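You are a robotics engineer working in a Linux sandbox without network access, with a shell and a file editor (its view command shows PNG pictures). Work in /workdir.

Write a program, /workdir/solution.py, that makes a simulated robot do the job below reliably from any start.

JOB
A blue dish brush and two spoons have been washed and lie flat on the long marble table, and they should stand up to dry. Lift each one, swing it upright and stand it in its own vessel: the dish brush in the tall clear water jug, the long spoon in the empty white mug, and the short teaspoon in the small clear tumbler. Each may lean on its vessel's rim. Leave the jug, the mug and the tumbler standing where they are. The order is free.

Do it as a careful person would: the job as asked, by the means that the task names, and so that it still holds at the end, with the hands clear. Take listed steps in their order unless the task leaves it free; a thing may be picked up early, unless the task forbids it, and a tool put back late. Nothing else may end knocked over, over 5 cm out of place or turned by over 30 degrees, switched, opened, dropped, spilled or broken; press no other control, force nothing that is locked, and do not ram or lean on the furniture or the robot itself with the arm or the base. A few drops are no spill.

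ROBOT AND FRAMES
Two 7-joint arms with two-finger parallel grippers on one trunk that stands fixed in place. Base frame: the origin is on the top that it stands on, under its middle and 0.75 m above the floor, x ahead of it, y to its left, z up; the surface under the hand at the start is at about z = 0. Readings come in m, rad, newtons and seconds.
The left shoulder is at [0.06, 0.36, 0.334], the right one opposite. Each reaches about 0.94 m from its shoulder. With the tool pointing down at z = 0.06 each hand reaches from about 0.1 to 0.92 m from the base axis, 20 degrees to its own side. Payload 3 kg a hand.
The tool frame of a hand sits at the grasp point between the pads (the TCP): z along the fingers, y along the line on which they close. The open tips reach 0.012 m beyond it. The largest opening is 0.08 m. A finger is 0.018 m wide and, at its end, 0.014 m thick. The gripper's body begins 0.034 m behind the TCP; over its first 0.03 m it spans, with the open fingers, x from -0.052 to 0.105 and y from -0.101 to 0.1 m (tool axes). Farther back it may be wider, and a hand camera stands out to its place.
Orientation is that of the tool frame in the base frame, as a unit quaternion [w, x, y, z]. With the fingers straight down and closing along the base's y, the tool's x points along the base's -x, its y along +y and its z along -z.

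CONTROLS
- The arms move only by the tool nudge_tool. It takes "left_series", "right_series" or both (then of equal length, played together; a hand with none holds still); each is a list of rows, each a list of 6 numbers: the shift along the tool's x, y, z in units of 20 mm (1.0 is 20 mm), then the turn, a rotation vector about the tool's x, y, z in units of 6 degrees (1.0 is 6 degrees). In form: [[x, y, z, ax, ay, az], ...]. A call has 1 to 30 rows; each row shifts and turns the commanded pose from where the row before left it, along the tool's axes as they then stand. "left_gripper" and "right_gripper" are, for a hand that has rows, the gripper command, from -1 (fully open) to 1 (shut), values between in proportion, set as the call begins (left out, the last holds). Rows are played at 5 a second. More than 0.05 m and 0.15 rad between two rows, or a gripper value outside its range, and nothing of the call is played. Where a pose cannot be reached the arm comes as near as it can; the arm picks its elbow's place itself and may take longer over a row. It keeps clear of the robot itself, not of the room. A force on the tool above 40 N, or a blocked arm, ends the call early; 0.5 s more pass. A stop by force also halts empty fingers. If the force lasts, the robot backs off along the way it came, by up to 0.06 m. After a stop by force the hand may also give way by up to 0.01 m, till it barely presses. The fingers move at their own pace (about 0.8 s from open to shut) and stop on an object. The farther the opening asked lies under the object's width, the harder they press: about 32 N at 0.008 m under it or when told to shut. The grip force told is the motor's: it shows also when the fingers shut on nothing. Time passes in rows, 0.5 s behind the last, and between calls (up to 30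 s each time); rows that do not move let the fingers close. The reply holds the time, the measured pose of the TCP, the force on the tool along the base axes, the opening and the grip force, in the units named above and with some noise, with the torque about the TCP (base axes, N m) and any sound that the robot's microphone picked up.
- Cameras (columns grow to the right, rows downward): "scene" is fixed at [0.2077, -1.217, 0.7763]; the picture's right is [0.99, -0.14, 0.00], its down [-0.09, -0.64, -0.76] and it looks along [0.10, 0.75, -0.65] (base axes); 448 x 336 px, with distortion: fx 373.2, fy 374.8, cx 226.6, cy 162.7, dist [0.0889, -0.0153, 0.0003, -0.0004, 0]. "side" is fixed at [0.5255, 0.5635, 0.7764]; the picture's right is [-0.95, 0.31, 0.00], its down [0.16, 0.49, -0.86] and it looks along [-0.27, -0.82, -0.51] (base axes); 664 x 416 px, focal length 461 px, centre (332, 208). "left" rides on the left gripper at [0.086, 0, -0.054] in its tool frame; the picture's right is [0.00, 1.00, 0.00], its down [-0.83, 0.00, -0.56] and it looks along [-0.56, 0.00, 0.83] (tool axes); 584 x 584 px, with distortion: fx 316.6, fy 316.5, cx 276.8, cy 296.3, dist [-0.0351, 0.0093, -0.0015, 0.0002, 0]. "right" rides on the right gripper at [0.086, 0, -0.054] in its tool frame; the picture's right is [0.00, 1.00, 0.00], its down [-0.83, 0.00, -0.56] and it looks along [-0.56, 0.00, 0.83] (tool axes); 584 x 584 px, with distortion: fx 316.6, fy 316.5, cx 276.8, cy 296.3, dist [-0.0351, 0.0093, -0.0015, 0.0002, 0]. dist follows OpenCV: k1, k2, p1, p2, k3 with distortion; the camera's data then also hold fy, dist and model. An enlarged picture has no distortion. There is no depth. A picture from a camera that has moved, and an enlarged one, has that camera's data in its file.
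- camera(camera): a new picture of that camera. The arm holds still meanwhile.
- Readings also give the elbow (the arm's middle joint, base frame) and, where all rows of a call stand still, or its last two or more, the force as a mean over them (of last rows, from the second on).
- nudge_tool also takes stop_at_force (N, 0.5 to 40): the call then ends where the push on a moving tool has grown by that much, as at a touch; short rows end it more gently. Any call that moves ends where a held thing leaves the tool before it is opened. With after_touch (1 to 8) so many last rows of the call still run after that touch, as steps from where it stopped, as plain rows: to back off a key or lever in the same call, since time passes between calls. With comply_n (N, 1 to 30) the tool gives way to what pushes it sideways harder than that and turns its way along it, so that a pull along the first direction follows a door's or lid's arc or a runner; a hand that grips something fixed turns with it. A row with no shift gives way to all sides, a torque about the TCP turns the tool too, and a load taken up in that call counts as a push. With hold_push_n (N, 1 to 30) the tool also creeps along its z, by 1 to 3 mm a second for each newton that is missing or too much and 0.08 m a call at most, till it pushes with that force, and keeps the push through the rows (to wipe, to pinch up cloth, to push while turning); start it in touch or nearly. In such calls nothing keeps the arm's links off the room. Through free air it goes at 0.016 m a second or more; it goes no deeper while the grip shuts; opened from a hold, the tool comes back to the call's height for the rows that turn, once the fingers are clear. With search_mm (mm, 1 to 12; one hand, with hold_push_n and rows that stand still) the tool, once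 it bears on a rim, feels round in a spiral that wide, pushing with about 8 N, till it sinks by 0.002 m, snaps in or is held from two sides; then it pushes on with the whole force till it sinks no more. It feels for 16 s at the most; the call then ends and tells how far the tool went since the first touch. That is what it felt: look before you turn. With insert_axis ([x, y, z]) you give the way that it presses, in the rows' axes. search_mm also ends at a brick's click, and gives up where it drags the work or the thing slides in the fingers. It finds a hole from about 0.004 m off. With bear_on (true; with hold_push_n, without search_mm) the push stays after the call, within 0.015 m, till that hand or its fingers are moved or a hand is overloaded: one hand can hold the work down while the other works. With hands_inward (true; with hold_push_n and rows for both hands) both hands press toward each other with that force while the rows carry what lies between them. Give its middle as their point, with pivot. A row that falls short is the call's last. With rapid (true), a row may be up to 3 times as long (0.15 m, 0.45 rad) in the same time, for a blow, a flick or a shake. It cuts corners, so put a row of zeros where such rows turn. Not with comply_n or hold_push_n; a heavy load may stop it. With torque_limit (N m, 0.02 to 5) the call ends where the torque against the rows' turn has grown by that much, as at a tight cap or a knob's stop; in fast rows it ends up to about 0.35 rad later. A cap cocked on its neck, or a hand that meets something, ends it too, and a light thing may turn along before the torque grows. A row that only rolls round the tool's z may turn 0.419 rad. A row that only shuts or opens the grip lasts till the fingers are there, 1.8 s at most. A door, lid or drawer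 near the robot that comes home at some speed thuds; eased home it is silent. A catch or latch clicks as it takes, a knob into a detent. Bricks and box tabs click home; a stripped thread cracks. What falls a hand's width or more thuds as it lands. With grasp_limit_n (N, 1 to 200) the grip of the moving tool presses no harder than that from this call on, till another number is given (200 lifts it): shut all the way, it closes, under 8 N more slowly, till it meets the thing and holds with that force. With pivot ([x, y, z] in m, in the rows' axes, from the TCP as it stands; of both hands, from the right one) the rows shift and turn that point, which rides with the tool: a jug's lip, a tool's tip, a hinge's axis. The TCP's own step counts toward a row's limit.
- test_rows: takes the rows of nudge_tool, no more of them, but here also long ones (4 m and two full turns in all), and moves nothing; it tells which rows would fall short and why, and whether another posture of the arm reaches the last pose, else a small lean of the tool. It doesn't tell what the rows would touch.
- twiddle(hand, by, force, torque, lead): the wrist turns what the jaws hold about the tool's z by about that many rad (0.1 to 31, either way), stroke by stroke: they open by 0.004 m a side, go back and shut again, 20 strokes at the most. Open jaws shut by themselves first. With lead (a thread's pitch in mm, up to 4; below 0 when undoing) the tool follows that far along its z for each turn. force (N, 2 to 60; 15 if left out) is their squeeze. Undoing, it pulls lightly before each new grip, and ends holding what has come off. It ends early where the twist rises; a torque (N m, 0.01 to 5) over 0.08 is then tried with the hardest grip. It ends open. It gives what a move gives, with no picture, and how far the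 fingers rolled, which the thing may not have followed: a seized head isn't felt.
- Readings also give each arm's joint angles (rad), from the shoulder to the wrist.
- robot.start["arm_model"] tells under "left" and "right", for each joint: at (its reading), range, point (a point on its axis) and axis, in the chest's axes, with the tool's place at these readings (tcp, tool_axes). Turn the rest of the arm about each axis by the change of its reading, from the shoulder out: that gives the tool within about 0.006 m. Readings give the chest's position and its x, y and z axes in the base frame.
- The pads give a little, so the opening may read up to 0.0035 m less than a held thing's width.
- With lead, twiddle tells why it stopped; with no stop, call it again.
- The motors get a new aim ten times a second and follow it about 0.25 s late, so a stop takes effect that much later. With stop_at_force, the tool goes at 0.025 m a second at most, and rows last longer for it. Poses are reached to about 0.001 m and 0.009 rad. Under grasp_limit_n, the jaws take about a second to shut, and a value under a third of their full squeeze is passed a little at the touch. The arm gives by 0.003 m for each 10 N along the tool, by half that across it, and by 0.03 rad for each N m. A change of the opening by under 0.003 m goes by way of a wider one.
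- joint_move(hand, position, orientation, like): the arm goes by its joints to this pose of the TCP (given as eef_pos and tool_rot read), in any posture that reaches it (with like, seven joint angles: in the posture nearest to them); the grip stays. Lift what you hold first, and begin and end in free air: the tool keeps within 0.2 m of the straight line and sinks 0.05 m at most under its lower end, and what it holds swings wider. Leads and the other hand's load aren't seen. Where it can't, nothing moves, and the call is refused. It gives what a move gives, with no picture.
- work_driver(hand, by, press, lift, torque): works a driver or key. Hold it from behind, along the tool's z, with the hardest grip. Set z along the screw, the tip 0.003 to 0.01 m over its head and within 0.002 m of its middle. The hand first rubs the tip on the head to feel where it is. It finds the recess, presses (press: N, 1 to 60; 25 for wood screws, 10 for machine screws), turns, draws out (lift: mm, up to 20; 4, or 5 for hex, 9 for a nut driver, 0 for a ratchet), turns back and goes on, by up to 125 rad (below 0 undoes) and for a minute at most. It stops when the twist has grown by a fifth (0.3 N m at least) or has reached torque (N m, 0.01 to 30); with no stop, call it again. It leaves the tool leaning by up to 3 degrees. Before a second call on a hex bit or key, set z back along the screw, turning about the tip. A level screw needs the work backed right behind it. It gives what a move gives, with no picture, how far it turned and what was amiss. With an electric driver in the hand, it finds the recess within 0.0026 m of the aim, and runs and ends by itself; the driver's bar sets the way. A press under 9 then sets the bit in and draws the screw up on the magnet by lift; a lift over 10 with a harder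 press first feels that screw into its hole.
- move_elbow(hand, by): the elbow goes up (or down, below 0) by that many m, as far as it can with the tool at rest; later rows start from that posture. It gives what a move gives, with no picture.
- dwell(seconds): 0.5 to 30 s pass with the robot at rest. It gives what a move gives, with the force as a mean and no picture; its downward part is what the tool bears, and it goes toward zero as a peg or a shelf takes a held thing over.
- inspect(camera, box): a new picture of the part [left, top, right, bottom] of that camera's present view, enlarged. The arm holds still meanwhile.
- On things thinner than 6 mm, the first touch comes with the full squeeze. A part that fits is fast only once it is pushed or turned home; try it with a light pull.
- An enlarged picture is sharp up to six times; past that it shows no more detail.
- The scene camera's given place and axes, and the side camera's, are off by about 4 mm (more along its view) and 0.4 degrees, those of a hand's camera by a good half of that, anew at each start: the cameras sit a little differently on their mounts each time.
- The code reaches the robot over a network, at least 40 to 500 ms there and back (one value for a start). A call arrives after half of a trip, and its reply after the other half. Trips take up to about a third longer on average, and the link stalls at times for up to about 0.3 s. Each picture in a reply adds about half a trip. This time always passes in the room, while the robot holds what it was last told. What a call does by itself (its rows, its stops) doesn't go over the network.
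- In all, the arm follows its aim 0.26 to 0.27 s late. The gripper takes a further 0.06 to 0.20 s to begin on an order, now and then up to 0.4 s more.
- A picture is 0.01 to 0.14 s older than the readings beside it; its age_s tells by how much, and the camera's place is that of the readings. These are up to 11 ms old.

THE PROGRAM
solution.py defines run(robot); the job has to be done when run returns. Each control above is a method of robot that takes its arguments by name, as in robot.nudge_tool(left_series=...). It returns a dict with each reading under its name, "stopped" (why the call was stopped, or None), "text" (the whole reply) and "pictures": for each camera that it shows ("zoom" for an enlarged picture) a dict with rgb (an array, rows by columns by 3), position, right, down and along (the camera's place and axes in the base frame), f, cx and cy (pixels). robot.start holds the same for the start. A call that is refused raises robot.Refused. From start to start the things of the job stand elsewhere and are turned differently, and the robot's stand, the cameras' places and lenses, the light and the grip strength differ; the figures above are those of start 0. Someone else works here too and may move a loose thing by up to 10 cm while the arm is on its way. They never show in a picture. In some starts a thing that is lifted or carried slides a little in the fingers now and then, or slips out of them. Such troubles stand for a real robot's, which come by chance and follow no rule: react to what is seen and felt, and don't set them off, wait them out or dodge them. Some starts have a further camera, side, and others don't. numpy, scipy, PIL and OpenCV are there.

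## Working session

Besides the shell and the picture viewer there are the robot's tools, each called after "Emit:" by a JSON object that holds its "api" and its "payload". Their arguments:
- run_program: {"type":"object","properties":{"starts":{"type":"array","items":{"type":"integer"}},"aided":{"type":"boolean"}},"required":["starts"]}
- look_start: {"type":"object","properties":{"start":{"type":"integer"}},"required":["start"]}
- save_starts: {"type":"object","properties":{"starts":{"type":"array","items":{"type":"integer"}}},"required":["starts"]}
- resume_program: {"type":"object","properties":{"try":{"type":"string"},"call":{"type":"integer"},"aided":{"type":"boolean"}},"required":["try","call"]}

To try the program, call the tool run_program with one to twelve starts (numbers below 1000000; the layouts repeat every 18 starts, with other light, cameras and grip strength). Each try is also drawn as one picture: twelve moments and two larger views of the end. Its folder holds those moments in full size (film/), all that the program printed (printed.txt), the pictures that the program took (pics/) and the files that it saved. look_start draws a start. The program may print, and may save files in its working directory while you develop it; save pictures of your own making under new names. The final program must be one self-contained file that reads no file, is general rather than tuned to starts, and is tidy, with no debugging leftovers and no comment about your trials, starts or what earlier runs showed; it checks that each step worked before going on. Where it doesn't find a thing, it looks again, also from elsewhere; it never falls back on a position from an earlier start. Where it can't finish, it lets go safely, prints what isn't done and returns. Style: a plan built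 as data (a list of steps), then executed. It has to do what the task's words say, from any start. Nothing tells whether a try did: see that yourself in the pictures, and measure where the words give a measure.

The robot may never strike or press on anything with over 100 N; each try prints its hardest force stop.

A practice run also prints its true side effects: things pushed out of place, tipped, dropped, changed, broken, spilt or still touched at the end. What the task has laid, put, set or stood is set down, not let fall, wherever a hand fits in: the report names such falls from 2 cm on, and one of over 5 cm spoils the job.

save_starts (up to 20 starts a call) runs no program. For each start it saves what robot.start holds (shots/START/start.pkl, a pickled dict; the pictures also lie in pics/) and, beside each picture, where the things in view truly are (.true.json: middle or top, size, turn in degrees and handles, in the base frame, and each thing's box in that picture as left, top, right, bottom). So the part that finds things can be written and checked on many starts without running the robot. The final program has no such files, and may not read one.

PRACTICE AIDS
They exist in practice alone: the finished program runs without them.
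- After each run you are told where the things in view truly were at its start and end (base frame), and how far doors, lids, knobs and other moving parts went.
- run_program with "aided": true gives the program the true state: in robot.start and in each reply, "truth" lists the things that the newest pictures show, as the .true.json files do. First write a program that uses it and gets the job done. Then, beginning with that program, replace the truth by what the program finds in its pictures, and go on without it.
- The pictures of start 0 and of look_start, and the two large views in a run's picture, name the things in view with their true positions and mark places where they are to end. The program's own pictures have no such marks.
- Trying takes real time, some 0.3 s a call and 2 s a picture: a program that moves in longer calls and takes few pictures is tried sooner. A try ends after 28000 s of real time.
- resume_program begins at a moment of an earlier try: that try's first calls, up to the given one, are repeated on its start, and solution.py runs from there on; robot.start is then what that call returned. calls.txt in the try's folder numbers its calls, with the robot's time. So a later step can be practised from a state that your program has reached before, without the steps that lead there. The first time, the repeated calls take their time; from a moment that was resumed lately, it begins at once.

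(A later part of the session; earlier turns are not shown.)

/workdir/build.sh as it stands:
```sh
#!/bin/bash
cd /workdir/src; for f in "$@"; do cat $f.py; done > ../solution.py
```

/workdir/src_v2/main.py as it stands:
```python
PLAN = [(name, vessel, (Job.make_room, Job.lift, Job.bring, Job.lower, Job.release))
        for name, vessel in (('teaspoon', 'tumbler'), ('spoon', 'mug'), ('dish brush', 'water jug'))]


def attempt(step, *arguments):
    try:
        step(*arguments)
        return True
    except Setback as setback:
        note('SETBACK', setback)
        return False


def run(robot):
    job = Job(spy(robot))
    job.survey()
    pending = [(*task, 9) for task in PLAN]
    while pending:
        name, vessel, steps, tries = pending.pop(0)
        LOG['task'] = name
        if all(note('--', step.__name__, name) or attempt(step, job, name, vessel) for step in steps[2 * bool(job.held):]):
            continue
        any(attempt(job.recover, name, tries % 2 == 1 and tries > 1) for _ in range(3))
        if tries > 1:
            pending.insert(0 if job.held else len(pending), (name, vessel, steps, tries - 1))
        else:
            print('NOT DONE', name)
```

```bash
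cd /workdir; cat src/room.py src/sight.py src/dev.py src/eyes_truth.py src/main.py
```

```text
# ---------------------------------------------------------------- the table
class Table:
    """The table stands in a corner: one wall along its far side, the other beyond its left end."""
    HALF = np.array([0.38, 0.7])

    def __init__(self, centre):
        self.centre = np.array([centre[0], centre[1], 0.0])
        self.facing = 1.0 if centre[0] > 0 else -1.0
        corners = self.place(np.array([[-1.2, -1.2], self.HALF + [0.028, 0.15]]))
        self.bounds = corners.min(0), corners.max(0) + 0.95 * UP

    def place(self, local):
        """From the table's own axes, x toward the wall and y toward the corner, to the base frame."""
        return self.centre + self.facing * np.pad(np.asarray(local, float), [(0, 0)] * (np.ndim(local) - 1) + [(0, 1)])

    def local(self, points):
        return self.facing * (np.asarray(points) - self.centre)[..., :2]

    def inset(self, points):
        return (self.HALF - np.abs(self.local(points))).min(-1)

    def cells(self, size):
        x, y = (np.arange(size / 2 - half, half, size) for half in self.HALF)
        return self.place(np.stack(np.meshgrid(x, y), -1).reshape(-1, 2))


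# ---------------------------------------------------------------- pictures of the table
def pedestal(y):
    """Clouds of points whose outlines cover an arm's fixed foot."""
    plate = np.array([(x, side * half, z) for x, half in ((-0.154, 0.06), (-0.09, 0.095), (0.045, 0.095), (0.072, 0.05))
                      for side in (-1, 1) for z in (0, 0.02)])
    hump = np.array([(-0.15, side * 0.05, z) for side in (-1, 1) for z in (0.0, 0.07)])
    column = ring(0.062, 12)
    return [cloud + [0.06, y, 0] for cloud in (plate, np.vstack([hump, column, column + 0.14 * UP]), np.vstack([column, column + 0.26 * UP]))]


FIXTURES = pedestal(-0.36) + pedestal(0.36) + [np.vstack([ring(0.046, 14), ring(0.046, 14) + 0.04 * UP]),
                                               np.vstack([ring(0.022, 8), ring(0.022, 8) + 0.09 * UP]),
                                               np.array([(x, y, z) for x in (-0.128, 0.08) for y in (-0.034, 0.034) for z in (0.07, 0.105)])]
BASES = np.array([(x, y, z, r) for y in (-0.36, 0.36) for x, z, r in ((0.06, 0.05, 0.07), (0.06, 0.14, 0.062), (-0.02, 0.05, 0.07))]
                 + [(*p, r) for a, b, r in MAST for p in np.linspace(a, b, int(np.linalg.norm(np.subtract(a, b)) / r / 1.2) + 1)])


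class Sight(View):
    """A picture, in shades that do not depend on the light, with the parts that the robot hides."""

    def __init__(self, picture, camera, state):
        super().__init__(picture)
        self.shown = 1 - self.robot_outline(camera, state).astype(np.float32)
        smooth = np.log(cv2.GaussianBlur(self.rgb.astype(np.float32), (0, 0), 0.7) + 6)
        self.light = smooth.mean(-1)
        tint = cv2.GaussianBlur(smooth[..., :2] - smooth[..., 1:], (0, 0), 1.0)
        usable = tint[(self.light > np.median(self.light)) & (self.rgb.max(-1) < 250)]
        self.tint = tint - np.median(usable[usable.sum(1) < np.percentile(usable.sum(1), 45)], 0)

    def robot_outline(self, camera, state):
        mask = np.zeros(self.rgb.shape[:2], np.uint8)
        clouds = list(FIXTURES)
        balls = [np.c_[np.linspace(*MAST[0][:2], 60), np.full(60, 0.021)]]
        for arm in OTHER:
            q, width = state[arm + '_joint angles'], state[arm + '_grip_width']
            parts = BALLS[BALLS[:, 0] < 6] if arm == camera else np.vstack([BALLS, finger_balls(width)])
            balls.append(np.c_[ball_places(arm, q, parts)[0], parts[:, 4] + 0.006])
            if arm == camera:
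                mask[int(0.905 * len(mask)):] = 1
                rot, pos = self.axes @ CAMERA_AXES.T, self.eye - self.axes @ CAMERA_AXES.T @ CAMERA_PLACE
                for levels in (((0.013, 0, 0.016), (-0.013, 0, 0.018)), ((-0.012, 0.006, 0.018), (-0.036, 0.012, 0.032))):
                    clouds += [pos + np.array([(x, side * (width / 2 + y), z) for z, *ys in levels for y in ys for x in (-0.011, 0.011)]) @ rot.T
                               for side in (-1, 1)]
        balls, (rows, columns) = np.vstack(balls), mask.shape
        rays = unit(self.rays(grid_of((1.5, 1.5), (columns, rows), 4)[..., :2]))
        far = np.linalg.norm(balls[:, :3] - self.eye, axis=1)
        off = np.arccos(np.clip(rays @ unit(balls[:, :3] - self.eye).T, -1, 1)) - np.arcsin(np.minimum(balls[:, 3] / far, 1))
        mask[cv2.resize(off.min(1).reshape(len(range(2, rows + 1, 4)), -1), (columns, rows)) < 0] = 1
        for cloud in clouds:
            ahead = cloud[(cloud - self.eye) @ self.axes[:, 2] > 0.01]
            if len(ahead) > 2:
                cv2.fillConvexPoly(mask, cv2.convexHull(self.project(ahead).round().astype(np.int32)), 1)
        return mask

    def sample(self, layer, points):
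        """The values of a layer of this picture where these points appear; zero outside."""
        pixels = self.project(points).astype(np.float32)
        flat = np.pad(pixels.reshape(-1, 2), ((0, -(pixels.size // 2) % 1024), (0, 0))).reshape(-1, 1024, 2)
        values = cv2.remap(layer, flat, None, cv2.INTER_LINEAR)
        return values.reshape(-1, *layer.shape[2:])[:pixels.size // 2].reshape(pixels.shape[:-1] + layer.shape[2:])


def grid_of(low, high, step, height=0.0):
    x, y = np.meshgrid(np.arange(low[0], high[0], step), np.arange(low[1], high[1], step))
    return np.stack([x, y, np.full_like(x, height)], -1)


def find_table(sights):
    """Lays the table's outline where the pictures show most marble inside it and least round it."""
    step = 0.01
    cells = grid_of((-0.9, -1.5), (0.9, 1.5), step)
    votes, weights = 0, 0.3
    for sight in sights:
        marble = np.clip((0.28 - np.linalg.norm(sight.tint, axis=-1)) / 0.08, -1, 1)
        weight = sight.sample(sight.shown, cells) * (sight.eye[2] / np.linalg.norm(cells - sight.eye, axis=-1)) ** 2
        votes, weights = votes + weight * sight.sample(marble, cells), weights + weight
    evidence = (votes / weights).astype(np.float32)
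    size = np.round(2 * Table.HALF / step).astype(int)
    inside, around = (cv2.boxFilter(evidence, -1, tuple(size + rim), normalize=False, borderType=cv2.BORDER_CONSTANT) for rim in (1, 17))
    score = 2 * inside - around
    score[(np.abs(cells[..., :2]) > Table.HALF - [0.05, 0.4]).any(-1)] = -np.inf
    return Table(cells.reshape(-1, 3)[score.argmax()])


def find_boxes(sights, table):
    """Solids for the boxes: where every picture shows the orange of their lids at a lid's height."""
    step, top = 0.005, 0.09
    cells = grid_of(table.centre[:2] - Table.HALF, table.centre[:2] + Table.HALF, step, top)
    votes, weights = 0, 0.2
    for sight in sights:
        orange = ((sight.tint[..., 0] > 0.12) & (sight.tint[..., 1] > 0.3)).astype(np.float32)
        weight = sight.sample(sight.shown, cells) * ((sight.eye[2] - top) / np.linalg.norm(cells - sight.eye, axis=-1)) ** 3
        votes, weights = votes + weight * sight.sample(orange, cells), weights + weight
    lids = cv2.morphologyEx((votes > 0.62 * weights).astype(np.uint8), cv2.MORPH_OPEN, np.ones((4, 4)))
    solids = []
    for outline in cv2.findContours(lids, cv2.RETR_EXTERNAL, cv2.CHAIN_APPROX_SIMPLE)[0]:
        centre, size, angle = cv2.minAreaRect(outline)
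        if min(size) * step > 0.05:
            solids.append(block(cells[0, 0, :2] + step * np.array(centre), top + 0.004, 0, step * (np.array(size) + 1) / 2, np.radians(angle)))
    return solids


import time, json, pickle
np.set_printoptions(precision=3, suppress=True, linewidth=200)
LOG = {'t0': time.time(), 'n': 0, 'truth': {}}
def note(*a):
    a = [tuple(round(float(v), 3) for v in x) if type(x).__name__ == 'Grasp' else round(float(x), 4) if isinstance(x, float) else x for x in a]
    print('[%d %ds]' % (LOG['n'], time.time() - LOG['t0']), *a, flush=True, file=None if LOG.get('loud') else open('notes.txt', 'a'))
def remember(reply):
    seen = set()
    for t in reply.get('truth', []):
        k = t['name'] if t['name'] in UTENSILS or t['name'] in VESSELS else (t['name'], round(t['centre'][0], 1))
        LOG['truth'][k] = t
class spy:
    def __init__(s, robot):
        s.r, s.start, s.Refused, s.f = robot, robot.start, robot.Refused, open('log.jsonl', 'w'); remember(s.start)
    def __getattr__(s, k):
        def call(**kw):
            try: r = getattr(s.r, k)(**kw)
            except s.Refused as e:
                note('REFUSED', k, e); s.f.write(json.dumps({'n': LOG['n'], 'call': k, 'kw': kw, 'refused': str(e)}) + '\n'); raise
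            LOG['n'] += 1; remember(r)
            s.f.write(json.dumps({'n': LOG['n'], 'call': k, 'kw': kw, 'reply': {a: b for a, b in r.items() if a not in ('pictures',) and (a != 'text' or k == 'test_rows')}}, default=str) + '\n'); s.f.flush()
            if k == 'test_rows' and 'fall short' in r['text']: note('TEST', r['text'][:200])
            if r.get('stopped') and 'as much as was asked' not in r['stopped']: note('STOP', k, r['stopped'][:200])
            return r
        return call
class Eyes:
    def __init__(s, robot): s.robot = robot; s.all = []
    def sight(s, picture, camera, state):
        import inspect
        s.all.append(dict(n=LOG['n'], camera=camera, why=[f.function for f in inspect.stack()[1:5]], task=LOG.get('task'), picture={k: v for k, v in picture.items() if k != 'rgb'}, state={k: v for k, v in state.items() if k not in ('pictures', 'truth', 'text', 'arm_model')}, truth=dict(LOG['truth'])))
        cv2.imwrite('s%03d.png' % (len(s.all) - 1), np.asarray(picture['rgb'])[..., ::-1]); pickle.dump(s.all, open('sights.pkl', 'wb')); return Sight(picture, camera, state)
    def boxes(s, sights, table):
        note('boxes', [np.r_[table.local(b[:3]), b[4:]] for b in find_boxes(sights, table)].__len__())
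        return [block(table.place([0.12, -0.02]), 0.095, 0, (0.116, 0.066), np.radians(-93)), block(table.place([0.295, 0.05]), 0.095, 0, (0.116, 0.066), np.radians(-88))]
    def find(s, name, sights=None, table=None):
        t = LOG['truth'][name]; a = np.radians(t['yaw'])
        return Spot(np.array(t['centre']) * [1, 1, 0] - heading(a) * {'water jug': 0.025, 'mug': 0.017}.get(name, 0), a)
    def refind(s, name, sight, old): return s.find(name)
    def seat(s, name, sight, pose, old):
        t = LOG['truth'][name]; R, p = pose; c = R.T @ (t['centre'] - p); h = R.T @ (t['handles'][0] - p)
        cz, hu, hz = {'spoon': (0.009, -0.026, 0.008), 'teaspoon': (0.007, -0.019, 0.007), 'dish brush': (0.02, -0.065, 0.013)}[name]
        def miss(x):
            H = inverse(seat_hold(name, Seat(x[0], x[1], 0, old.pivot + [x[2], 0, 0])))
            return np.r_[H[1] + H[0] @ [0, 0, cz] - c, H[1] + H[0] @ [hu, 0, hz] - h, 0.3 * x[2]]
        from scipy.optimize import least_squares
        x = least_squares(miss, [old.back, old.pitch, 0]).x
        note('seat', name, 'back %.3f pitch %.1f x %.4f' % (x[0], np.degrees(x[1]), x[2]), 'y %.4f' % c[1], 'tilt', t['tilt'])
        return Seat(x[0], x[1], 0.0, old.pivot + [x[2], 0, 0])
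PLAN = [('teaspoon', 'tumbler', (Job.make_room, Job.lift, Job.bring, Job.lower, Job.release)),
        ('spoon', 'mug', (Job.make_room, Job.lift, Job.bring, Job.lower, Job.release)),
        ('dish brush', 'water jug', (Job.make_room, Job.lift, Job.rake, Job.bring, Job.lower, Job.release))]


def attempt(step, *arguments):
    """Tells what went wrong in a step, if anything did."""
    try:
        step(*arguments)
    except Setback as setback:
        note('SETBACK', setback)
        return setback
    return None


def run(robot):
    job = Job(spy(robot))
    job.survey()
    tries, waiting = dict.fromkeys(HOMES, 10), set()
    while pending := [task for task in PLAN if task[0] not in job.scene.stood and tries[task[0]]]:
        if all(task[0] in waiting for task in pending):
            waiting.clear()
        name, vessel, steps = next(task for task in pending if task[0] not in waiting)
        LOG['task'] = name
        tries[name] -= 1
        setback = next(filter(None, (note('--', step.__name__, name) or attempt(step, job, name, vessel) for step in steps[2 * bool(job.held):])), None)
        if not setback:
            waiting.clear()
            continue
        any(not attempt(job.recover, name if tries[name] % 2 else None) for _ in range(3))
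        if not job.held and (isinstance(setback, NoRoom) or tries[name] % 4 == 0):
            waiting.add(name)
    for name in HOMES:
        if name not in job.scene.stood:
            print('NOT DONE', name)
```

```bash
cd /workdir; sed -n 1,260p src/job.py
```

```text
# ---------------------------------------------------------------- the job
FOLDED = np.array([0, -0.7, 0, 2.25, 0, 1.55, 0])
EMPTY = 0.0006
BRINK = 0.13  # nothing is lifted nearer to the table's edge than this
Pick = namedtuple('Pick', 'cost arm grasp way')
Goal = namedtuple('Goal', 'cost spot skims')
Shift = namedtuple('Shift', 'cost pick way spot skims')


class Scene:
    """What is known of the things, and the ways that it leaves the arms."""

    def __init__(self, rig):
        self.rig, self.table, self.clutter = rig, None, []
        self.spots, self.stood, self.failed = {}, {}, {arm: [] for arm in OTHER}
        self.arms, self.parks, self.arm, self.held = [], {}, None, None

    def solids(self, without):
        found = [solid for name, spot in self.spots.items() if name not in without for solid in solids_of(name, spot)]
        return found + self.clutter + list(self.stood.values())

    def space(self, arm, without=(), width=None, load=None):
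        other = self.rig.q(OTHER[arm]) if arm == self.arm else self.parks[OTHER[arm]]
        return Space(arm, self.rig.q(arm), other, self.table, self.solids(without), width or self.rig.width(arm), load, self.failed[arm])

    def choose_parks(self):
        """Ranks the arms by their nearness to the work, and finds each a posture out of the way."""
        work = self.table.place([0, -0.25])
        self.arms = sorted(OTHER, key=lambda arm: np.linalg.norm(SHOULDER * MIRROR[arm] - work))
        for self.arm in self.arms:
            q = FOLDED + np.outer(np.linspace(-2.6, 2.6, 27), np.eye(7)[0])
            places = ball_places(self.arm, q, BALLS[BALLS[:, 0] >= 2])[..., :2]
            away = np.min([np.linalg.norm(places - point[:2], axis=-1) for point in (work, 0 * UP)], (0, 2)) - 0.02 * np.abs(q[:, 0]) + 1
            self.parks[self.arm] = q[np.argmax(np.where(self.space(self.arm).gap(q, TRAVEL) > 0, away, 0))]

    def picks(self, arm, name, grasps, height, most):
        """Ways for an arm to come down on a utensil with one of these grasps, best first."""
        space = self.space(arm, [name], UTENSILS[name].opening)
        options = descents(space, name, self.spots[name], grasps, height)
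        return [Pick(way.cost, arm, options[way.index][2], way) for way in clear_ways(space, options, CLOSE, most=most)]

    def inset(self, name, spot):
        return self.table.inset(spot.centre + np.outer([-0.35, 0.35], length_of(name) * heading(spot.yaw))).min()

    def lifting_pick(self, arms, name):
        picks = (pick for arm in arms for pick in self.picks(arm, name, lifting_grasps(name), lift_height(name), 18))
        return next((pick for pick in picks if pick.cost < 10), None)

    def placing(self, arm, name, seat, onward=False):
        """The best way for an arm to stand a utensil in its vessel, with its stance, or None. Onward: from where the hand is."""
        vessel, centre, space = VESSELS[HOMES[name]], self.spots[HOMES[name]].centre, self.space(arm, [name], UTENSILS[name].opening)
        options = [(placing_path(seat_hold(name, seat), vessel, stance, centre), cost, stance) for stance, cost in stances(name, vessel, centre, self.table.bounds)]
        if onward:
            aim = self.rig.aim[arm]
            options = [([aim, *path[1:]], cost + 30 * apart(aim, path[0]), stance) for path, cost, stance in options if apart(aim, path[0]) < 0.04]
        ways = clear_ways(space, options, CLOSE / (1 + onward), space.q if onward else None)
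        return (ways[0], options[ways[0].index][2]) if ways else None

    def able_arms(self, name):
        return [arm for arm in self.arms if self.placing(arm, name, hanging(name, lifting_grasps(name)[0]))]

    def clearance(self, name, moves, turns):
        """For moves of a lying utensil: its gap to all else along the way, and the room for a hand over it at the end."""
        here, share, along = self.spots[name], np.linspace(0, 1, 13)[:, None, None], sections(name, 7)[0][:, :1]
        points = (here.centre + share * moves)[:, :, None] + along * heading(here.yaw + share[..., 0] * turns)[:, :, None]
        clear = np.min([block_distance(points, solid) for solid in self.solids([name, self.held])] + [self.table.inset(points) + 0.01]
                       + [rod_distance(points, *MAST[3][:2]) - MAST[3][2]], (0, 3))
        return clear, np.min([rod_distance(points[-1] + 0.09 * UP, a, b) - radius for a, b, radius in FEET + MAST[2:]], (0, 2))

    def free_spots(self, arms, name):
        """Clear spots round a utensil; those where one of these arms could lift it are the cheapest."""
        here = self.spots[name]
        moves = np.vstack([0 * UP] + [ring(far, 12 if far < 0.15 else 20) for far in (0.04, 0.08, 0.12, 0.17, 0.23, 0.31)])
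        moves, turns = np.repeat(moves, 15, 0), np.tile(np.radians(np.arange(-175, 176, 25)), len(moves))
        clear, room = self.clearance(name, moves, turns)
        usable = np.flatnonzero((clear[-1] > 0.03) & (room > -0.01))
        costs = 8 * np.linalg.norm(moves, axis=1) + 0.7 * np.abs(turns) + 40 * np.clip(0.06 - np.minimum(clear[-1], room + 0.02), 0, 0.1)
        skims = clear.min(0) >= np.minimum(clear[0] - 0.002, 0.028)
        goals = [Goal(costs[i] + 3 * (not skims[i]), here._replace(centre=here.centre + moves[i], yaw=here.yaw + turns[i]), skims[i]) for i in usable]
        paths = [plumb_path(name, lifting_grasps(name)[0], goal.spot, lift_height(name)) for goal in goals]
        costs = np.array([goal.cost for goal in goals])
        totals = np.full(len(goals), np.inf)
        for arm in arms:
            for way in clear_ways(self.space(arm, [name], UTENSILS[name].opening), list(zip(paths, costs + 2 * self.arms.index(arm))), 0.012, most=80):
                totals[way.index] = min(totals[way.index], way.cost)
        brink = np.array([np.interp(self.inset(name, goal.spot), [0, BRINK, BRINK + 0.01, BRINK + 0.06], [16, 6, 1, 0]) for goal in goals])
        places = np.c_[8 * moves, 0.7 * heading(turns)][usable]
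        onward = (2 * cross_distance(places, places) + totals - costs + brink).min(1, initial=20)
        totals = np.where(np.isfinite(totals), totals, 25 + 0.5 * costs + onward) + brink
        return [goals[i]._replace(cost=totals[i]) for i in np.argsort(totals)[:150]]

    def layings(self, arm, name, grasp, goals, height):
        """Ways for an arm that holds a utensil in this grasp to lay it at one of these goals."""
        options = [(plumb_path(name, grasp, goal.spot, height), goal.cost) for goal in goals]
        return clear_ways(self.space(arm, [name], UTENSILS[name].opening), options, CLOSE, most=1)

    def shifting(self, arms, name):
        """A pick anywhere on a utensil, and a way to take it to a better spot: skimming the table if it can be."""
        picks = [pick._replace(cost=pick.cost + 2 * rank) for rank, arm in enumerate(self.arms)
                 for pick in self.picks(arm, name, shifting_grasps(name), HOVER, 120)]
        kinds = {}
        for pick in sorted(picks, key=lambda pick: pick.cost):
            kinds.setdefault((pick.arm, *np.round(pick.way.first / 1.2), round(pick.grasp.tilt * 2), round(pick.grasp.back / 0.04)), pick)
        goals = [goal for goal in self.free_spots(arms, name) if apart(lying(goal.spot), lying(self.spots[name])) > 0.008]
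        near, options = [goal for goal in goals if goal.skims], []
        for pick in list(kinds.values())[:25] if goals else []:
            if any(shift.cost < pick.cost + goals[0].cost + 1 for shift in options):
                break
            skims = [(skim_path(pick.way.poses[-1], grasp_hold(name, settled(pick.grasp)), goal.spot), goal.cost) for goal in near]
            ways = clear_ways(self.space(pick.arm, [name], UTENSILS[name].opening), skims, CLOSE, pick.way.last, 1)
            options += [Shift(pick.cost + way.cost, pick, way, near[way.index].spot, True) for way in ways]
            if balanced(name, pick.grasp.back):
                ways = self.layings(pick.arm, name, pick.grasp, goals, 1.5 * HOVER)
                options += [Shift(pick.cost + way.cost + 4, pick, way, goals[way.index].spot, False) for way in ways]
        return min(options, key=lambda shift: shift.cost, default=None)

    def pulls(self, name):
        """Straight moves that take a utensil into the open without touching other things, with their costs."""
        moves = np.vstack([ring(far, 16) for far in (0.08, 0.12, 0.16)])
        clear, room = self.clearance(name, moves, np.zeros(len(moves)))
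        costs = 40 * (np.clip(0.08 - clear[-1], 0, 1) + np.clip(0.1 - room, 0, 1)) + 10 * np.linalg.norm(moves, axis=1)
        return [(moves[i], costs[i]) for i in np.argsort(costs) if clear[:, i].min() > min(clear[0, i] - 0.003, 0.022) and room[i] > -0.01]

    def dragging(self, name):
        """An arm and a way for it to draw a utensil into the open with one fingertip, or None."""
        options, pulls = [], self.pulls(name)[:6]
        for arm in self.arms:
            space = self.space(arm, [name], WIDE_OPEN)
            drags = [(drag_path(pose, move), cost) for pose in pressings(space, name, self.spots[name], self.rig.rng) for move, cost in pulls]
            options += [(way, arm) for way in clear_ways(space, drags, CLOSE)]
        return min(options, key=lambda option: option[0].cost, default=None)

    def raking(self, name, seat):
        """A way for the working arm to draw a utensil into the open with the head of the brush that it holds, or None."""
        spot, hold = self.spots[name], seat_hold(RAKE, seat)
        pulls = [(move, cost + 4 * (unit(move) @ heading(spot.yaw)) ** 2) for move, cost in self.pulls(name) if abs(unit(move) @ heading(spot.yaw)) < 0.7]
        rakes = [(rake_path(hold, spot, move, *np.radians([turn, slope, roll])), cost + abs(turn) / 25 + (65 - slope) / 15 + abs(roll) / 60)
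                 for (move, cost), turn, slope, roll in product(pulls[:8], (0, -25, 25, -50, 50), (65, 55, 45), (0, -40, 40, -90, 90, 180))]
        return next(iter(clear_ways(self.space(self.arm, [name, RAKE], load=load_of(RAKE, seat)), rakes, 2 * CLOSE)), None)

    def seen_from(self, q, cells):
        """How well the working hand's camera sees each cell of the table in each posture."""
        axes, origins = link_frames(self.arm, q)
        eye = origins[:, 7] + axes[:, 7] @ CAMERA_PLACE
        ray = cells - eye[:, None]
        local, far = ray @ (axes[:, 7] @ CAMERA_AXES), np.linalg.norm(ray, axis=-1)
        across, down = local[..., 0] / np.maximum(local[..., 2], 1e-3), local[..., 1] / np.maximum(local[..., 2], 1e-3)
        inside = (np.abs(across) < 0.78) & (down > -0.8) & (down < np.where(np.abs(across) < 0.25, 0.55, 0.2))
        arms = [np.c_[ball_places(OTHER[self.arm], self.rig.q(OTHER[self.arm]), BALLS)[0], BALLS[:, 4]], BASES]
        own = BALLS[BALLS[:, 0] <= 4]
        for k, places in enumerate(ball_places(self.arm, q, own)):
            balls = np.vstack(arms + [np.c_[places, own[:, 4]]])
            offset = balls[:, :3] - eye[k]
            along = np.clip(unit(ray[k]) @ offset.T, 0, far[k][:, None])
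            inside[k] &= (dot(offset, offset) - 2 * along * (unit(ray[k]) @ offset.T) + along ** 2 > balls[:, 3] ** 2).all(1)
        return inside * np.clip((0.8 - far) / 0.3, 0, 1) * np.clip(4 * (-ray[..., 2] / far - 0.6), 0, 1)

    def lookout(self, space, cells, need):
        """The posture from which the hand camera sees most of the cells that need a look, and how well it sees each."""
        rng, count = self.rig.rng, 500
        target = cells[rng.choice(len(cells), count, p=need / need.sum())]
        eye = target + np.c_[rng.normal(0, 0.09, (count, 2)), rng.uniform(0.34, 0.5, count)]
        rot, pos = camera_pose(eye, target + np.c_[rng.normal(0, 0.06, (count, 2)), np.zeros(count)], heading(rng.uniform(0, 2 * np.pi, count)))
        q = postures(self.arm, rot, pos, ROLLS).reshape(count, -1, 7)
        effort = np.where(slack(q) > 0.2, np.linalg.norm(q - space.q, axis=-1), np.inf)
        q, effort = q[np.arange(count), effort.argmin(1)], effort.min(1)
        keep = np.argsort(effort)[:min(250, np.isfinite(effort).sum())]
        keep = keep[space.gap(q[keep], TRAVEL) > 0]
        if not len(keep):
            raise Setback('there is no place to look from')
        seen = self.seen_from(q[keep], cells)
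        best = np.argmax(seen @ need / (1 + 0.12 * effort[keep]))
        return q[keep[best]], seen[best]


class Job:
    """The steps of the job. Each checks what it did, and raises a Setback if that is not as planned."""

    def __init__(self, robot):
        self.rig, self.eyes = Rig(robot), Eyes(robot)
        self.scene = Scene(self.rig)
        self.seat = self.pick = self.stance = None
        self.retreat, self.doubted, self.put_off, self.stuck = [], set(), set(), set()

    # ------------------------------------------------------------ moving
    @property
    def arm(self):
        return self.scene.arm

    @property
    def held(self):
        return self.scene.held

    def space(self):
        return self.scene.space(self.arm, [self.held], load=load_of(self.held, self.seat) if self.held else None)

    def use(self, arm):
        """Makes this the working arm, with the other one folded away."""
        self.scene.arm = OTHER[arm]
        if np.abs(self.rig.q(self.arm) - self.scene.parks[self.arm]).max() > 0.2:
            self.travel(self.scene.parks[self.arm])
        self.scene.arm = arm

    def travel(self, q):
        self.rig.travel(self.space(), q, self.check)

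    def move(self, poses, step=0.02, **options):
        self.check(self.rig.slide(self.arm, poses, step, **options))

    def check(self, stopped=None):
        """What was held has to be in the hand still, and a move has to have come to its end."""
        if self.held and (self.rig.width(self.arm) < EMPTY or 'left the tool' in (self.rig.state['stopped'] or '')):
            name, self.scene.held = self.held, None
            self.doubted.add(name)
            self.scene.spots[name] = self.scene.spots[name]._replace(centre=self.rig.pose(self.arm)[1] * [1, 1, 0])
            raise Setback(f'the {name} slipped out of the fingers')
        if stopped:
            raise Setback(f'the {self.arm} hand did not get through: {stopped}')

    def feel_down(self, pose, early, late):
        """Lowers the tool to this pose and on till it touches; tells how far above the pose that was, or None."""
        before = np.inf
        for high, step in ((early, 0.005), (-late, 0.0015)):
            while self.rig.slide(self.arm, [shifted(pose, high * UP)], step, stop_at_force=3):
                self.check()
                height = self.rig.pose(self.arm)[1][2] - pose[1][2]
                if abs(height) < 0.0015 or height > before - 0.0015:
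                    return height
                before = height
        return None

    def back_off(self):
        """Takes the hand back along its way in, from where it now is; straight up if there is none."""
        poses, self.retreat = self.retreat, []
        height = self.rig.aim[self.arm][1][2]
        poses = [shifted(self.rig.aim[self.arm], HOVER * UP)] if poses is None else [pose for pose in poses if pose[1][2] > height]
        if poses:
            self.move(poses, 0.015)

    def let_go(self, opening):
        self.scene.held = None
        self.rig.grip(self.arm, opening)
        self.back_off()

    # ------------------------------------------------------------ looking
    def look(self):
        return self.eyes.sight(self.rig.picture(self.arm), self.arm, self.rig.state)

    def go_and_look(self, cells, need):
        """Takes the hand camera to where it sees most of the cells that need a look, and lessens their need."""
        q, seen = self.scene.lookout(self.space(), cells, need)
        self.travel(q)
        need *= 1 - 0.7 * seen
        return self.look()

    def survey(self):
        """Finds the table, the things of the job and what else stands in the way."""
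        scene = self.scene
        sights = [self.eyes.sight(picture, camera, self.rig.state) for camera, picture in self.rig.state['pictures'].items()]
        scene.table = find_table(sights)
```

```bash
cd /workdir; sed -n 260,520p src/job.py
```

```text
        scene.table = find_table(sights)
        scene.clutter = [block(scene.table.place([0.18, 0]), 0.24, 0, Table.HALF - [0.18, 0])]
        scene.choose_parks()
        self.use(scene.arms[0])
        cells = scene.table.cells(0.05)
        need = np.interp(scene.table.local(cells)[:, 1], [0.1, 0.35], [1, 0.1])
        for count in range(6):
            sights.append(self.go_and_look(cells, need))
        scene.table = find_table(sights)
        scene.clutter = self.eyes.boxes(sights, scene.table) + [block(scene.table.place([0.16, 0.5]), 0.27, 0, (0.22, 0.22))]
        for name in [*UTENSILS, *VESSELS]:
            scene.spots[name] = self.eyes.find(name, sights, scene.table)

    def search(self, name):
        """Looks for a thing anew, first round where it last was."""
        cells = self.scene.table.cells(0.04)
        last = self.scene.spots[name].centre
        need = 0.01 + np.exp(-np.linalg.norm(cells - last, axis=1) ** 2 / 0.03)
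        sights = [self.go_and_look(cells, need) for _ in range(2)]
        self.scene.spots[name] = self.eyes.find(name, sights, self.scene.table)
        self.doubted.discard(name)

    def recheck(self, name, sight, tolerance):
        """A thing has to be where it was; tells the small move from where it was thought to be."""
        old, new = self.scene.spots[name], self.eyes.refind(name, sight, self.scene.spots[name])
        self.scene.spots[name] = new or old
        if new is None or np.linalg.norm(new.centre - old.centre) > tolerance or (name in UTENSILS and np.cos(new.yaw - old.yaw) < 0.985):
            self.doubted.add(name)
            raise Setback(f'the {name} is not where it was')
        return compose(lying(new), inverse(lying(old))) if name in UTENSILS else new.centre - old.centre

    def measure_seat(self, sight):
        seat = self.eyes.seat(self.held, sight, self.rig.pose(self.arm), self.seat)
        if seat is None:
            raise Setback(f'the {self.held} is not seen in the hand')
        self.seat = seat

    # ------------------------------------------------------------ handling
    def follow_up(self, way, onward=()):
        self.scene.failed[self.arm].append(way.first)
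        self.travel(way.first)
        if not self.rig.reaches(self.arm, [*way.poses, *onward]):
            raise Setback(f'the {self.arm} hand cannot follow its way')

    def approach(self, arm, way, opening, onward=()):
        """Takes the opened hand to the start of a way that it can follow. Till a grip succeeds, the posture counts as a poor one."""
        self.use(arm)
        self.rig.grip(arm, opening)
        self.follow_up(way, onward)

    def take(self, name, pick, onward=()):
        """Goes down to a lying utensil and grips it."""
        poses = pick.way.poses
        self.approach(pick.arm, pick.way, UTENSILS[name].opening, onward)
        if apart(poses[0], poses[2]) > 0.02:
            self.recheck(name, self.look(), 0.02)
            self.retreat = poses[:1]
            self.move(poses[1:3])
        change = self.recheck(name, self.look(), 0.015)
        poses = [compose(change, pose) for pose in poses]
        self.retreat = poses[-2::-1]
        self.move(poses[2:5], 0.005, stop_at_force=4)
        rot, pos = poses[-1]
        on_table = pos[2] - 0.012 * abs(rot[2, 2]) - 0.009 * abs(rot[2, 0]) < 0.001
        touch = self.feel_down(poses[-1], 0.004, 0.003 * on_table)
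        self.doubted.add(name)
        if touch is not None and touch > 0.0025:
            raise Setback(f'the fingers came down on something beside the {name}')
        self.recheck(name, self.look(), 0.008)
        self.rig.grip(self.arm, 0)
        note('width', self.rig.width(self.arm), touch)
        if self.rig.width(self.arm) < EMPTY:
            raise Setback(f'the fingers shut beside the {name}')
        self.scene.failed[self.arm].pop()
        self.doubted.discard(name)
        self.scene.held, self.seat = name, seat_of(name, pick.grasp)

    def lay(self, way, spot, slope=0.0):
        """Lays the held utensil at a spot; where it slopes, its low end first."""
        name, rest = self.held, way.poses[-1]
        self.travel(way.first)
        reach = length_of(name) - self.seat.back
        arc = [reach * (np.sin(angle) * UP + (1 - np.cos(angle)) * heading(spot.yaw)) for angle in np.linspace(slope, 0, 5)]
        self.rig.slide(self.arm, [shifted(rest, by + 0.002 * UP) for by in [arc[0] + 0.03 * UP, *arc]], 0.005, stop_at_force=8)
        self.scene.spots[name], self.retreat = spot, way.poses[-2::-1]
        self.let_go(UTENSILS[name].opening)

    def drag(self, name, way, arm):
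        """Sets a fingertip on a utensil that cannot be gripped where it lies, and draws it out."""
        note('drag', arm, name, way.cost, way.poses[3][1], way.poses[3][0][2], way.poses[-2][1] - way.poses[3][1])
        self.approach(arm, way, WIDE_OPEN)
        change = self.recheck(name, self.look(), 0.015)
        _, near, above, press, _, end, clear = (compose(change, pose) for pose in way.poses)
        self.retreat = [near, clear]
        self.move([near, above], 0.01)
        touch = self.feel_down(press, 0.004, 0.015)
        note('touch', touch)
        self.doubted.add(name)
        if touch is None:
            raise Setback(f'the fingertip did not come down on the {name}')
        self.retreat = None
        self.move([shifted(pose, (touch - 0.001) * UP) for pose in (press, end)], 0.005, stop_at_force=15)
        self.retreat = [clear]
        self.back_off()

    def shift(self, name, shift):
        """Grips a utensil and lays it at a better spot."""
        note('shift', shift.pick.arm, name, shift.pick.grasp, 'skim' if shift.skims else 'HIGH', shift.spot, shift.cost)
        path = shift.way.poses
        self.take(name, shift.pick, path[1:-3:2] if shift.skims else [])
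        if shift.skims:
            self.retreat = None
            self.move([shifted(self.rig.aim[self.arm], SKIM * UP), *path[1:-3]], 0.012)
            self.rig.slide(self.arm, path[-3:-2], 0.002, stop_at_force=3)
            self.scene.spots[name], self.retreat = shift.spot, path[-2:]
            self.let_go(UTENSILS[name].opening)
        else:
            self.back_off()
            self.lay(shift.way, shift.spot)
        self.recheck(name, self.look(), 0.03)

    def make_room(self, name, vessel):
        """Finds a way to grip a utensil near its handle's end, moving it first to where there is one."""
        self.stuck.discard(name)
        for _ in range(6):
            for thing in sorted(self.doubted):
                self.search(thing)
            arms = self.scene.able_arms(name)
            if not arms:
                raise NoRoom(f'neither hand can get over the {vessel}')
            self.pick = self.scene.lifting_pick(arms, name)
            if self.pick and self.scene.inset(name, self.scene.spots[name]) > BRINK:
                return
            shift = self.scene.shifting(arms, name)
            if self.pick and not (shift and shift.skims and self.scene.inset(name, shift.spot) > self.scene.inset(name, self.scene.spots[name]) + 0.02):
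                return
            if shift and shift.cost > 24 and name not in self.put_off:
                self.put_off.add(name)
                raise NoRoom(f'the {name} is better left till there is more room')
            if shift and shift.pick.cost < 12:
                self.shift(name, shift)
            elif drag := self.scene.dragging(name):
                self.drag(name, *drag)
            else:
                self.stuck.add(name)
                break
        raise NoRoom(f'there is no room to lift the {name}')

    def lift(self, name, vessel):
        """Raises the handle's end in a light pinch, so that the utensil swings in line with the fingers, and grips it hard there."""
        note('lift', self.pick.arm, name, self.pick.grasp, self.pick.cost)
        self.take(name, self.pick)
        grasp, (*start, _, top) = self.pick.grasp, self.retreat
        rise = 0.9 * (length_of(name) - grasp.back) * np.cos(grasp.tilt)
        self.seat = hanging(name, grasp)
        self.move([*start, shifted(top, (rise - lift_height(name)) * UP)], 0.01, grasp_limit_n=UTENSILS[name].pinch)
        self.rig.grip(self.arm, 0)
        self.check()
        self.back_off()
        self.measure_seat(self.look())

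    def rake(self, *_):
        """With the head of the held brush, draws out whatever lies where no finger gets at it."""
        for name in sorted(self.stuck - {RAKE}):
            for _ in range(4):
                way = self.scene.raking(name, self.seat)
                if not way:
                    break
                note('rake', self.arm, name, way.cost, way.poses[2][1], way.poses[2][0][2], way.poses[-2][1] - way.poses[2][1])
                self.follow_up(way)
                self.recheck(name, self.look(), 0.015)
                self.doubted.add(name)
                self.retreat = None
                self.move(way.poses[1:], 0.007, stop_at_force=6)
                self.retreat = []
                self.search(name)
                if self.scene.clearance(name, np.zeros((1, 3)), np.zeros(1))[1][0] > 0.03:
                    break
            self.stuck.discard(name)

    def path(self, vessel):
        return placing_path(seat_hold(self.held, self.seat), VESSELS[vessel], self.stance, self.scene.spots[vessel].centre)

    def bring(self, name, vessel):
        """Carries the held utensil to above its vessel, and makes sure of both."""
        for _ in range(4):
            if vessel in self.doubted:
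                self.search(vessel)
            found = self.scene.placing(self.arm, name, self.seat)
            if not found:
                raise Setback(f'there is no room for the hand over the {vessel}')
            note('place', found[0].cost)
            self.scene.failed[self.arm].append(found[0].first)
            self.travel(found[0].first)
            sight = self.look()
            self.measure_seat(sight)
            self.recheck(vessel, sight, 0.15)
            found = self.scene.placing(self.arm, name, self.seat, onward=True)
            if found and self.rig.reaches(self.arm, found[0].poses[1:]):
                self.stance = found[1]
                return
        raise Setback(f'the {name} cannot be brought in line with the {vessel}')

    def lower(self, name, vessel):
        """Swings the held utensil upright and lets it down onto the vessel's floor."""
        _, over, inside, floor, *_ = self.path(vessel)
        self.move([over])
        self.retreat = [over]
        if self.feel_down(inside, 0, 0) is not None:
            raise Setback(f'the {name} met something at the rim of the {vessel}')
        self.recheck(vessel, self.look(), 0.01)
        touch = self.feel_down(floor, 0.01, 0.015)
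        note('floor', touch)
        self.check()
        if touch is None:
            raise Setback(f'the {name} did not meet the floor of the {vessel}')
        self.seat = self.seat._replace(back=self.seat.back - touch - 0.001)

    def release(self, name, vessel):
        """Leans the utensil toward the rim and leaves it there."""
        *_, floor, leaning, half, clear = self.path(vessel)
        self.move([floor])
        self.rig.slide(self.arm, [leaning], 0.005, stop_at_force=3)
        self.retreat = [half, clear]
        del self.scene.spots[name]
        self.scene.stood[name] = stood_solid(name, VESSELS[vessel], self.scene.spots[vessel].centre)
        self.let_go(UTENSILS[name].opening)
        self.look()

    def put_down(self):
        """Lays the held utensil on a free part of the table."""
        name, (back, pitch, *_) = self.held, self.seat
        side = 1 if pitch > -np.pi / 4 else -1
        grasp = Grasp(0, back, min(np.pi / 2 - side * pitch, np.pi / 4), side, 0.0)
        goals = self.scene.free_spots(self.scene.able_arms(name), name)
        ways = self.scene.layings(self.arm, name, grasp, goals, 1.5 * HOVER if balanced(name, back) else lift_height(name))
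        if not ways:
            raise Setback(f'there is no room to put the {name} down')
        self.lay(ways[0], goals[ways[0].index].spot, np.pi / 2 - grasp.tilt - side * pitch)
        self.doubted.add(name)

    def recover(self, keep):
        """Gets the hand clear after a setback; what it holds is kept if it is this thing, or else put down."""
        if self.held and self.rig.pose(self.arm)[1][2] > HOVER and (self.retreat is not None):
            self.rig.grip(self.arm, 0)
            self.back_off()
            if self.held != keep or balanced(self.held, self.seat.back):
                self.put_down()
        else:
            if self.held:
                self.doubted.add(self.held)
            self.let_go(max(self.rig.width(self.arm), min(self.rig.width(self.arm) + 0.024, UTENSILS[RAKE].opening)))
```

```bash
cd /workdir; ./build.sh kin cam body rig things plan room sight dev eyes_truth job main; python3 -c "import ast;ast.parse(open('solution.py').read())"; wc solution.py; cat keep.sh nt.sh ds.py
```

```text
 1488 10006 80708 solution.py
#!/bin/bash
# keep.sh RUN : copy saved pictures of all starts of a run
for d in /workdir/runs/$1_start*; do s=${d##*start}; mkdir -p /workdir/data/$1_$s; cp $d/s[0-9][0-9][0-9].png $d/sights.pkl /workdir/data/$1_$s/ 2>/dev/null; done
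#!/bin/bash
for d in "$@"; do echo "== $d"; grep -v '^\[[0-9]* [0-9]*s\] --' runs/$d/notes.txt | sed -E 's/Spot\(centre=array\(//; s/, +0\. +\]\), yaw=np.float64\(([-0-9]*\.[0-9]{2})[0-9]*\)\)/] \1/; s/ [0-9]+s\]/]/; s/\] place ([0-9.]*) .*/] place \1/; s/dish brush/brush/' | cut -c1-130; done
from tl import *
def load(d):
    S=pickle.load(open(f'/workdir/data/{d}/sights.pkl','rb'))
    for i,s in enumerate(S):
        s['picture']['rgb']=cv2.imread(f'/workdir/data/{d}/s{i:03d}.png')[...,::-1].copy(); s['id']=f'{d}:{i}'
    return S
def label(im,t):
    im=np.ascontiguousarray(im); cv2.putText(im,t,(4,22),0,0.7,(0,255,255),2); return im
def bright(im): return np.clip((im/np.percentile(im,99))**0.75*255,0,255).astype(np.uint8)
```

Emit:
{"api": "run_program", "payload": {"starts": [19,20,26,28,29,31,32,33], "aided": true}}

```text
start 19: the program ran to its end; ended at 1637 s after 801 calls; force stops 1, the hardest at 40 N; side effects: none; picture: runs/026_start19/film.png
truly, at the start (base frame, m): dish brush middle [0.141, -0.559, 0.02], turned -116.0 degrees; water jug middle [0.588, -0.756, 0.105], turned -164.0 degrees; spoon middle [0.085, -0.131, 0.009], turned 163.0 degrees; mug middle [0.611, -0.503, 0.048], turned -41.0 degrees; teaspoon middle [0.054, -0.277, 0.007], turned -176.0 degrees; tumbler middle [0.431, -0.384, 0.046], turned 12.0 degrees
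truly, at the end (base frame, m): dish brush middle [0.142, -0.186, 0.02], turned -153.0 degrees; water jug middle [0.588, -0.756, 0.105], turned -164.0 degrees; spoon middle [0.587, -0.469, 0.085], turned -65.0 degrees; mug middle [0.611, -0.503, 0.048], turned -40.0 degrees; teaspoon middle [0.054, -0.277, 0.007], turned -176.0 degrees; tumbler middle [0.431, -0.384, 0.046], turned 12.0 degrees; bamboo lid middle [0.41, -0.198, 0.085], turned -93.0 degrees; tissue middle [0.407, -0.2, 0.068]; tissue box middle [0.41, -0.2, 0.041], turned -93.0 degrees; microfibre cloth middle [0.293, 0.045, 0.007]
NOT DONE teaspoon
NOT DONE dish brush

start 20: the program ran to its end; ended at 668 s after 1050 calls; force stops 0; side effects: brush is still touched; picture: runs/026_start20/film.png
truly, at the start (base frame, m): dish brush middle [-0.19, 0.306, 0.02], turned 94.0 degrees; water jug middle [-0.296, 0.542, 0.105], turned 179.0 degrees; spoon middle [-0.021, 0.158, 0.009], turned 48.0 degrees; mug middle [-0.342, 0.391, 0.048], turned 8.0 degrees; teaspoon middle [-0.066, 0.366, 0.007], turned 129.0 degrees; tumbler middle [-0.467, 0.185, 0.046], turned -173.0 degrees
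truly, at the end (base frame, m): dish brush middle [-0.118, 0.525, 0.095], turned -116.0 degrees; water jug middle [-0.296, 0.542, 0.105], turned 179.0 degrees; spoon middle [-0.364, 0.362, 0.083], turned 86.0 degrees; mug middle [-0.342, 0.391, 0.048], turned 8.0 degrees; teaspoon middle [-0.066, 0.366, 0.007], turned 129.0 degrees; tumbler middle [-0.467, 0.185, 0.046], turned -173.0 degrees
NOT DONE teaspoon
NOT DONE dish brush

start 26: the program ran to its end; ended at 650 s after 452 calls; force stops 0; side effects: none; picture: runs/026_start26/film.png
truly, at the start (base frame, m): dish brush middle [0.268, -0.431, 0.02], turned -127.0 degrees; water jug middle [0.596, -0.489, 0.105], turned -163.0 degrees; spoon middle [0.223, 0.139, 0.009], turned 38.0 degrees; mug middle [0.623, -0.108, 0.048], turned -178.0 degrees; teaspoon middle [0.083, -0.155, 0.007], turned 178.0 degrees; tumbler middle [0.278, -0.196, 0.046], turned -80.0 degrees; bamboo lid middle [0.41, 0.1, 0.085], turned -93.0 degrees; tissue middle [0.407, 0.1, 0.068]; bamboo lid middle [0.585, 0.17, 0.085], turned -88.0 degrees; tissue box middle [0.41, 0.1, 0.041], turned -93.0 degrees
truly, at the end (base frame, m): dish brush middle [0.595, -0.495, 0.126], turned 31.0 degrees; water jug middle [0.596, -0.489, 0.105], turned -163.0 degrees; spoon middle [0.656, -0.087, 0.087], turned -149.0 degrees; mug middle [0.623, -0.107, 0.048], turned -178.0 degrees; teaspoon middle [0.291, -0.197, 0.068], turned 171.0 degrees; tumbler middle [0.278, -0.196, 0.046], turned -80.0 degrees; bamboo lid middle [0.41, 0.1, 0.085], turned -93.0 degrees; tissue middle [0.407, 0.1, 0.068]; tissue box middle [0.41, 0.1, 0.041], turned -93.0 degrees; bamboo lid middle [0.585, 0.17, 0.085], turned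 -88.0 degrees; tissue box middle [0.585, 0.17, 0.041], turned -88.0 degrees
NOT DONE spoon

start 28: the program ran to its end; ended at 1489 s after 705 calls; force stops 1, the hardest at 40 N; side effects: none; picture: runs/026_start28/film.png
truly, at the start (base frame, m): dish brush middle [-0.019, -0.167, 0.02], turned -4.0 degrees; water jug middle [0.325, -0.279, 0.105], turned 178.0 degrees; spoon middle [0.009, 0.201, 0.009], turned 76.0 degrees; mug middle [0.522, -0.223, 0.048], turned 12.0 degrees; teaspoon middle [-0.112, 0.09, 0.007], turned 136.0 degrees; tumbler middle [0.289, -0.103, 0.046], turned -105.0 degrees; bamboo lid middle [0.31, 0.2, 0.085], turned -93.0 degrees
truly, at the end (base frame, m): dish brush middle [0.061, -0.139, 0.016], turned -9.0 degrees; water jug middle [0.325, -0.279, 0.105], turned 178.0 degrees; spoon middle [0.555, 0.469, 0.01], turned -112.0 degrees; mug middle [0.522, -0.223, 0.048], turned 12.0 degrees; teaspoon middle [0.313, -0.089, 0.077], turned -151.0 degrees; tumbler middle [0.289, -0.103, 0.046], turned -105.0 degrees; bamboo lid middle [0.31, 0.2, 0.085], turned -93.0 degrees; tissue middle [0.307, 0.2, 0.068]; tissue box middle [0.31, 0.2, 0.041], turned -93.0 degrees; bamboo lid middle [0.485, 0.27, 0.085], turned -88.0 degrees; tissue box middle [0.485, 0.269, 0.041], turned -88.0 degrees
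NOT DONE spoon
NOT DONE dish brush

start 29: the program ran to its end; ended at 536 s after 296 calls; force stops 0; side effects: none; picture: runs/026_start29/film.png
truly, at the start (base frame, m): dish brush middle [-0.011, 0.722, 0.02], turned 19.0 degrees; water jug middle [-0.342, 0.799, 0.105], turned -81.0 degrees; spoon middle [-0.158, 0.26, 0.009], turned -163.0 degrees; mug middle [-0.534, 0.381, 0.048], turned -71.0 degrees; teaspoon middle [-0.053, 0.499, 0.007], turned -132.0 degrees; tumbler middle [-0.314, 0.519, 0.046], turned -6.0 degrees
truly, at the end (base frame, m): dish brush middle [-0.325, 0.803, 0.126], turned 133.0 degrees; water jug middle [-0.342, 0.799, 0.105], turned -81.0 degrees; spoon middle [-0.558, 0.418, 0.083], turned -44.0 degrees; mug middle [-0.534, 0.381, 0.048], turned -71.0 degrees; teaspoon middle [-0.326, 0.514, 0.067], turned 24.0 degrees; tumbler middle [-0.314, 0.519, 0.046], turned -6.0 degrees; bamboo lid middle [-0.362, 0.25, 0.085], turned 87.0 degrees; bamboo lid middle [-0.535, 0.18, 0.085], turned 92.0 degrees; tissue middle [-0.357, 0.25, 0.068]; tissue box middle [-0.36, 0.25, 0.041], turned 87.0 degrees; tissue box middle [-0.535, 0.18, 0.041], turned 92.0 degrees

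start 31: the program ran to its end; ended at 473 s after 289 calls; force stops 0; side effects: none; picture: runs/026_start31/film.png
truly, at the start (base frame, m): dish brush middle [0.163, -0.588, 0.02], turned 56.0 degrees; water jug middle [0.404, -0.509, 0.105], turned -134.0 degrees; spoon middle [0.109, -0.198, 0.009], turned 82.0 degrees; mug middle [0.547, -0.203, 0.048], turned 92.0 degrees; teaspoon middle [-0.014, -0.106, 0.007], turned 21.0 degrees; tumbler middle [0.387, -0.314, 0.046], turned 105.0 degrees; bamboo lid middle [0.41, 0.0, 0.085], turned -93.0 degrees
truly, at the end (base frame, m): dish brush middle [0.429, -0.463, 0.127], turned -107.0 degrees; water jug middle [0.404, -0.509, 0.105], turned -134.0 degrees; spoon middle [0.518, -0.221, 0.098], turned -1.0 degrees; mug middle [0.547, -0.203, 0.048], turned 92.0 degrees; teaspoon middle [0.374, -0.314, 0.067], turned 6.0 degrees; tumbler middle [0.387, -0.314, 0.046], turned 105.0 degrees; bamboo lid middle [0.41, 0.0, 0.085], turned -93.0 degrees; tissue middle [0.407, 0.0, 0.068]; tissue box middle [0.41, 0.0, 0.041], turned -93.0 degrees; bamboo lid middle [0.585, 0.07, 0.085], turned -88.0 degrees; tissue box middle [0.585, 0.07, 0.041], turned -88.0 degrees

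start 32: the program ran to its end; ended at 390 s after 254 calls; force stops 0; side effects: none; picture: runs/026_start32/film.png
truly, at the start (base frame, m): dish brush middle [0.33, -0.377, 0.02], turned 68.0 degrees; water jug middle [0.563, -0.44, 0.105], turned -140.0 degrees; spoon middle [0.108, -0.139, 0.009], turned -11.0 degrees; mug middle [0.573, -0.225, 0.048], turned 136.0 degrees; teaspoon middle [0.14, 0.058, 0.007], turned -26.0 degrees; tumbler middle [0.365, -0.181, 0.046], turned -52.0 degrees; bamboo lid middle [0.41, 0.1, 0.085], turned -93.0 degrees; tissue middle [0.407, 0.1, 0.068]; bamboo lid middle [0.585, 0.17, 0.085], turned -88.0 degrees; tissue box middle [0.41, 0.1, 0.041], turned -93.0 degrees
truly, at the end (base frame, m): dish brush middle [0.593, -0.396, 0.127], turned -111.0 degrees; water jug middle [0.563, -0.44, 0.105], turned -140.0 degrees; spoon middle [0.612, -0.233, 0.083], turned -172.0 degrees; mug middle [0.573, -0.225, 0.048], turned 136.0 degrees; teaspoon middle [0.353, -0.185, 0.067], turned 19.0 degrees; tumbler middle [0.365, -0.181, 0.046], turned -52.0 degrees

start 33: the program ran to its end; ended at 438 s after 268 calls; force stops 1, the hardest at 40 N; side effects: none; picture: runs/026_start33/film.png
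truly, at the start (base frame, m): dish brush middle [0.06, -0.546, 0.02], turned -157.0 degrees; water jug middle [0.495, -0.691, 0.105], turned 19.0 degrees; spoon middle [0.245, -0.29, 0.009], turned 159.0 degrees; mug middle [0.567, -0.447, 0.048], turned -20.0 degrees; teaspoon middle [0.079, -0.161, 0.007], turned -34.0 degrees; tumbler middle [0.315, -0.439, 0.046], turned -50.0 degrees; bamboo lid middle [0.41, -0.1, 0.085], turned -93.0 degrees; tissue middle [0.406, -0.1, 0.068]
truly, at the end (base frame, m): dish brush middle [0.494, -0.709, 0.125], turned 150.0 degrees; water jug middle [0.495, -0.691, 0.105], turned 19.0 degrees; spoon middle [0.572, -0.455, 0.083], turned 146.0 degrees; mug middle [0.567, -0.447, 0.048], turned -20.0 degrees; teaspoon middle [0.325, -0.447, 0.067], turned 146.0 degrees; tumbler middle [0.315, -0.439, 0.046], turned -50.0 degrees
```

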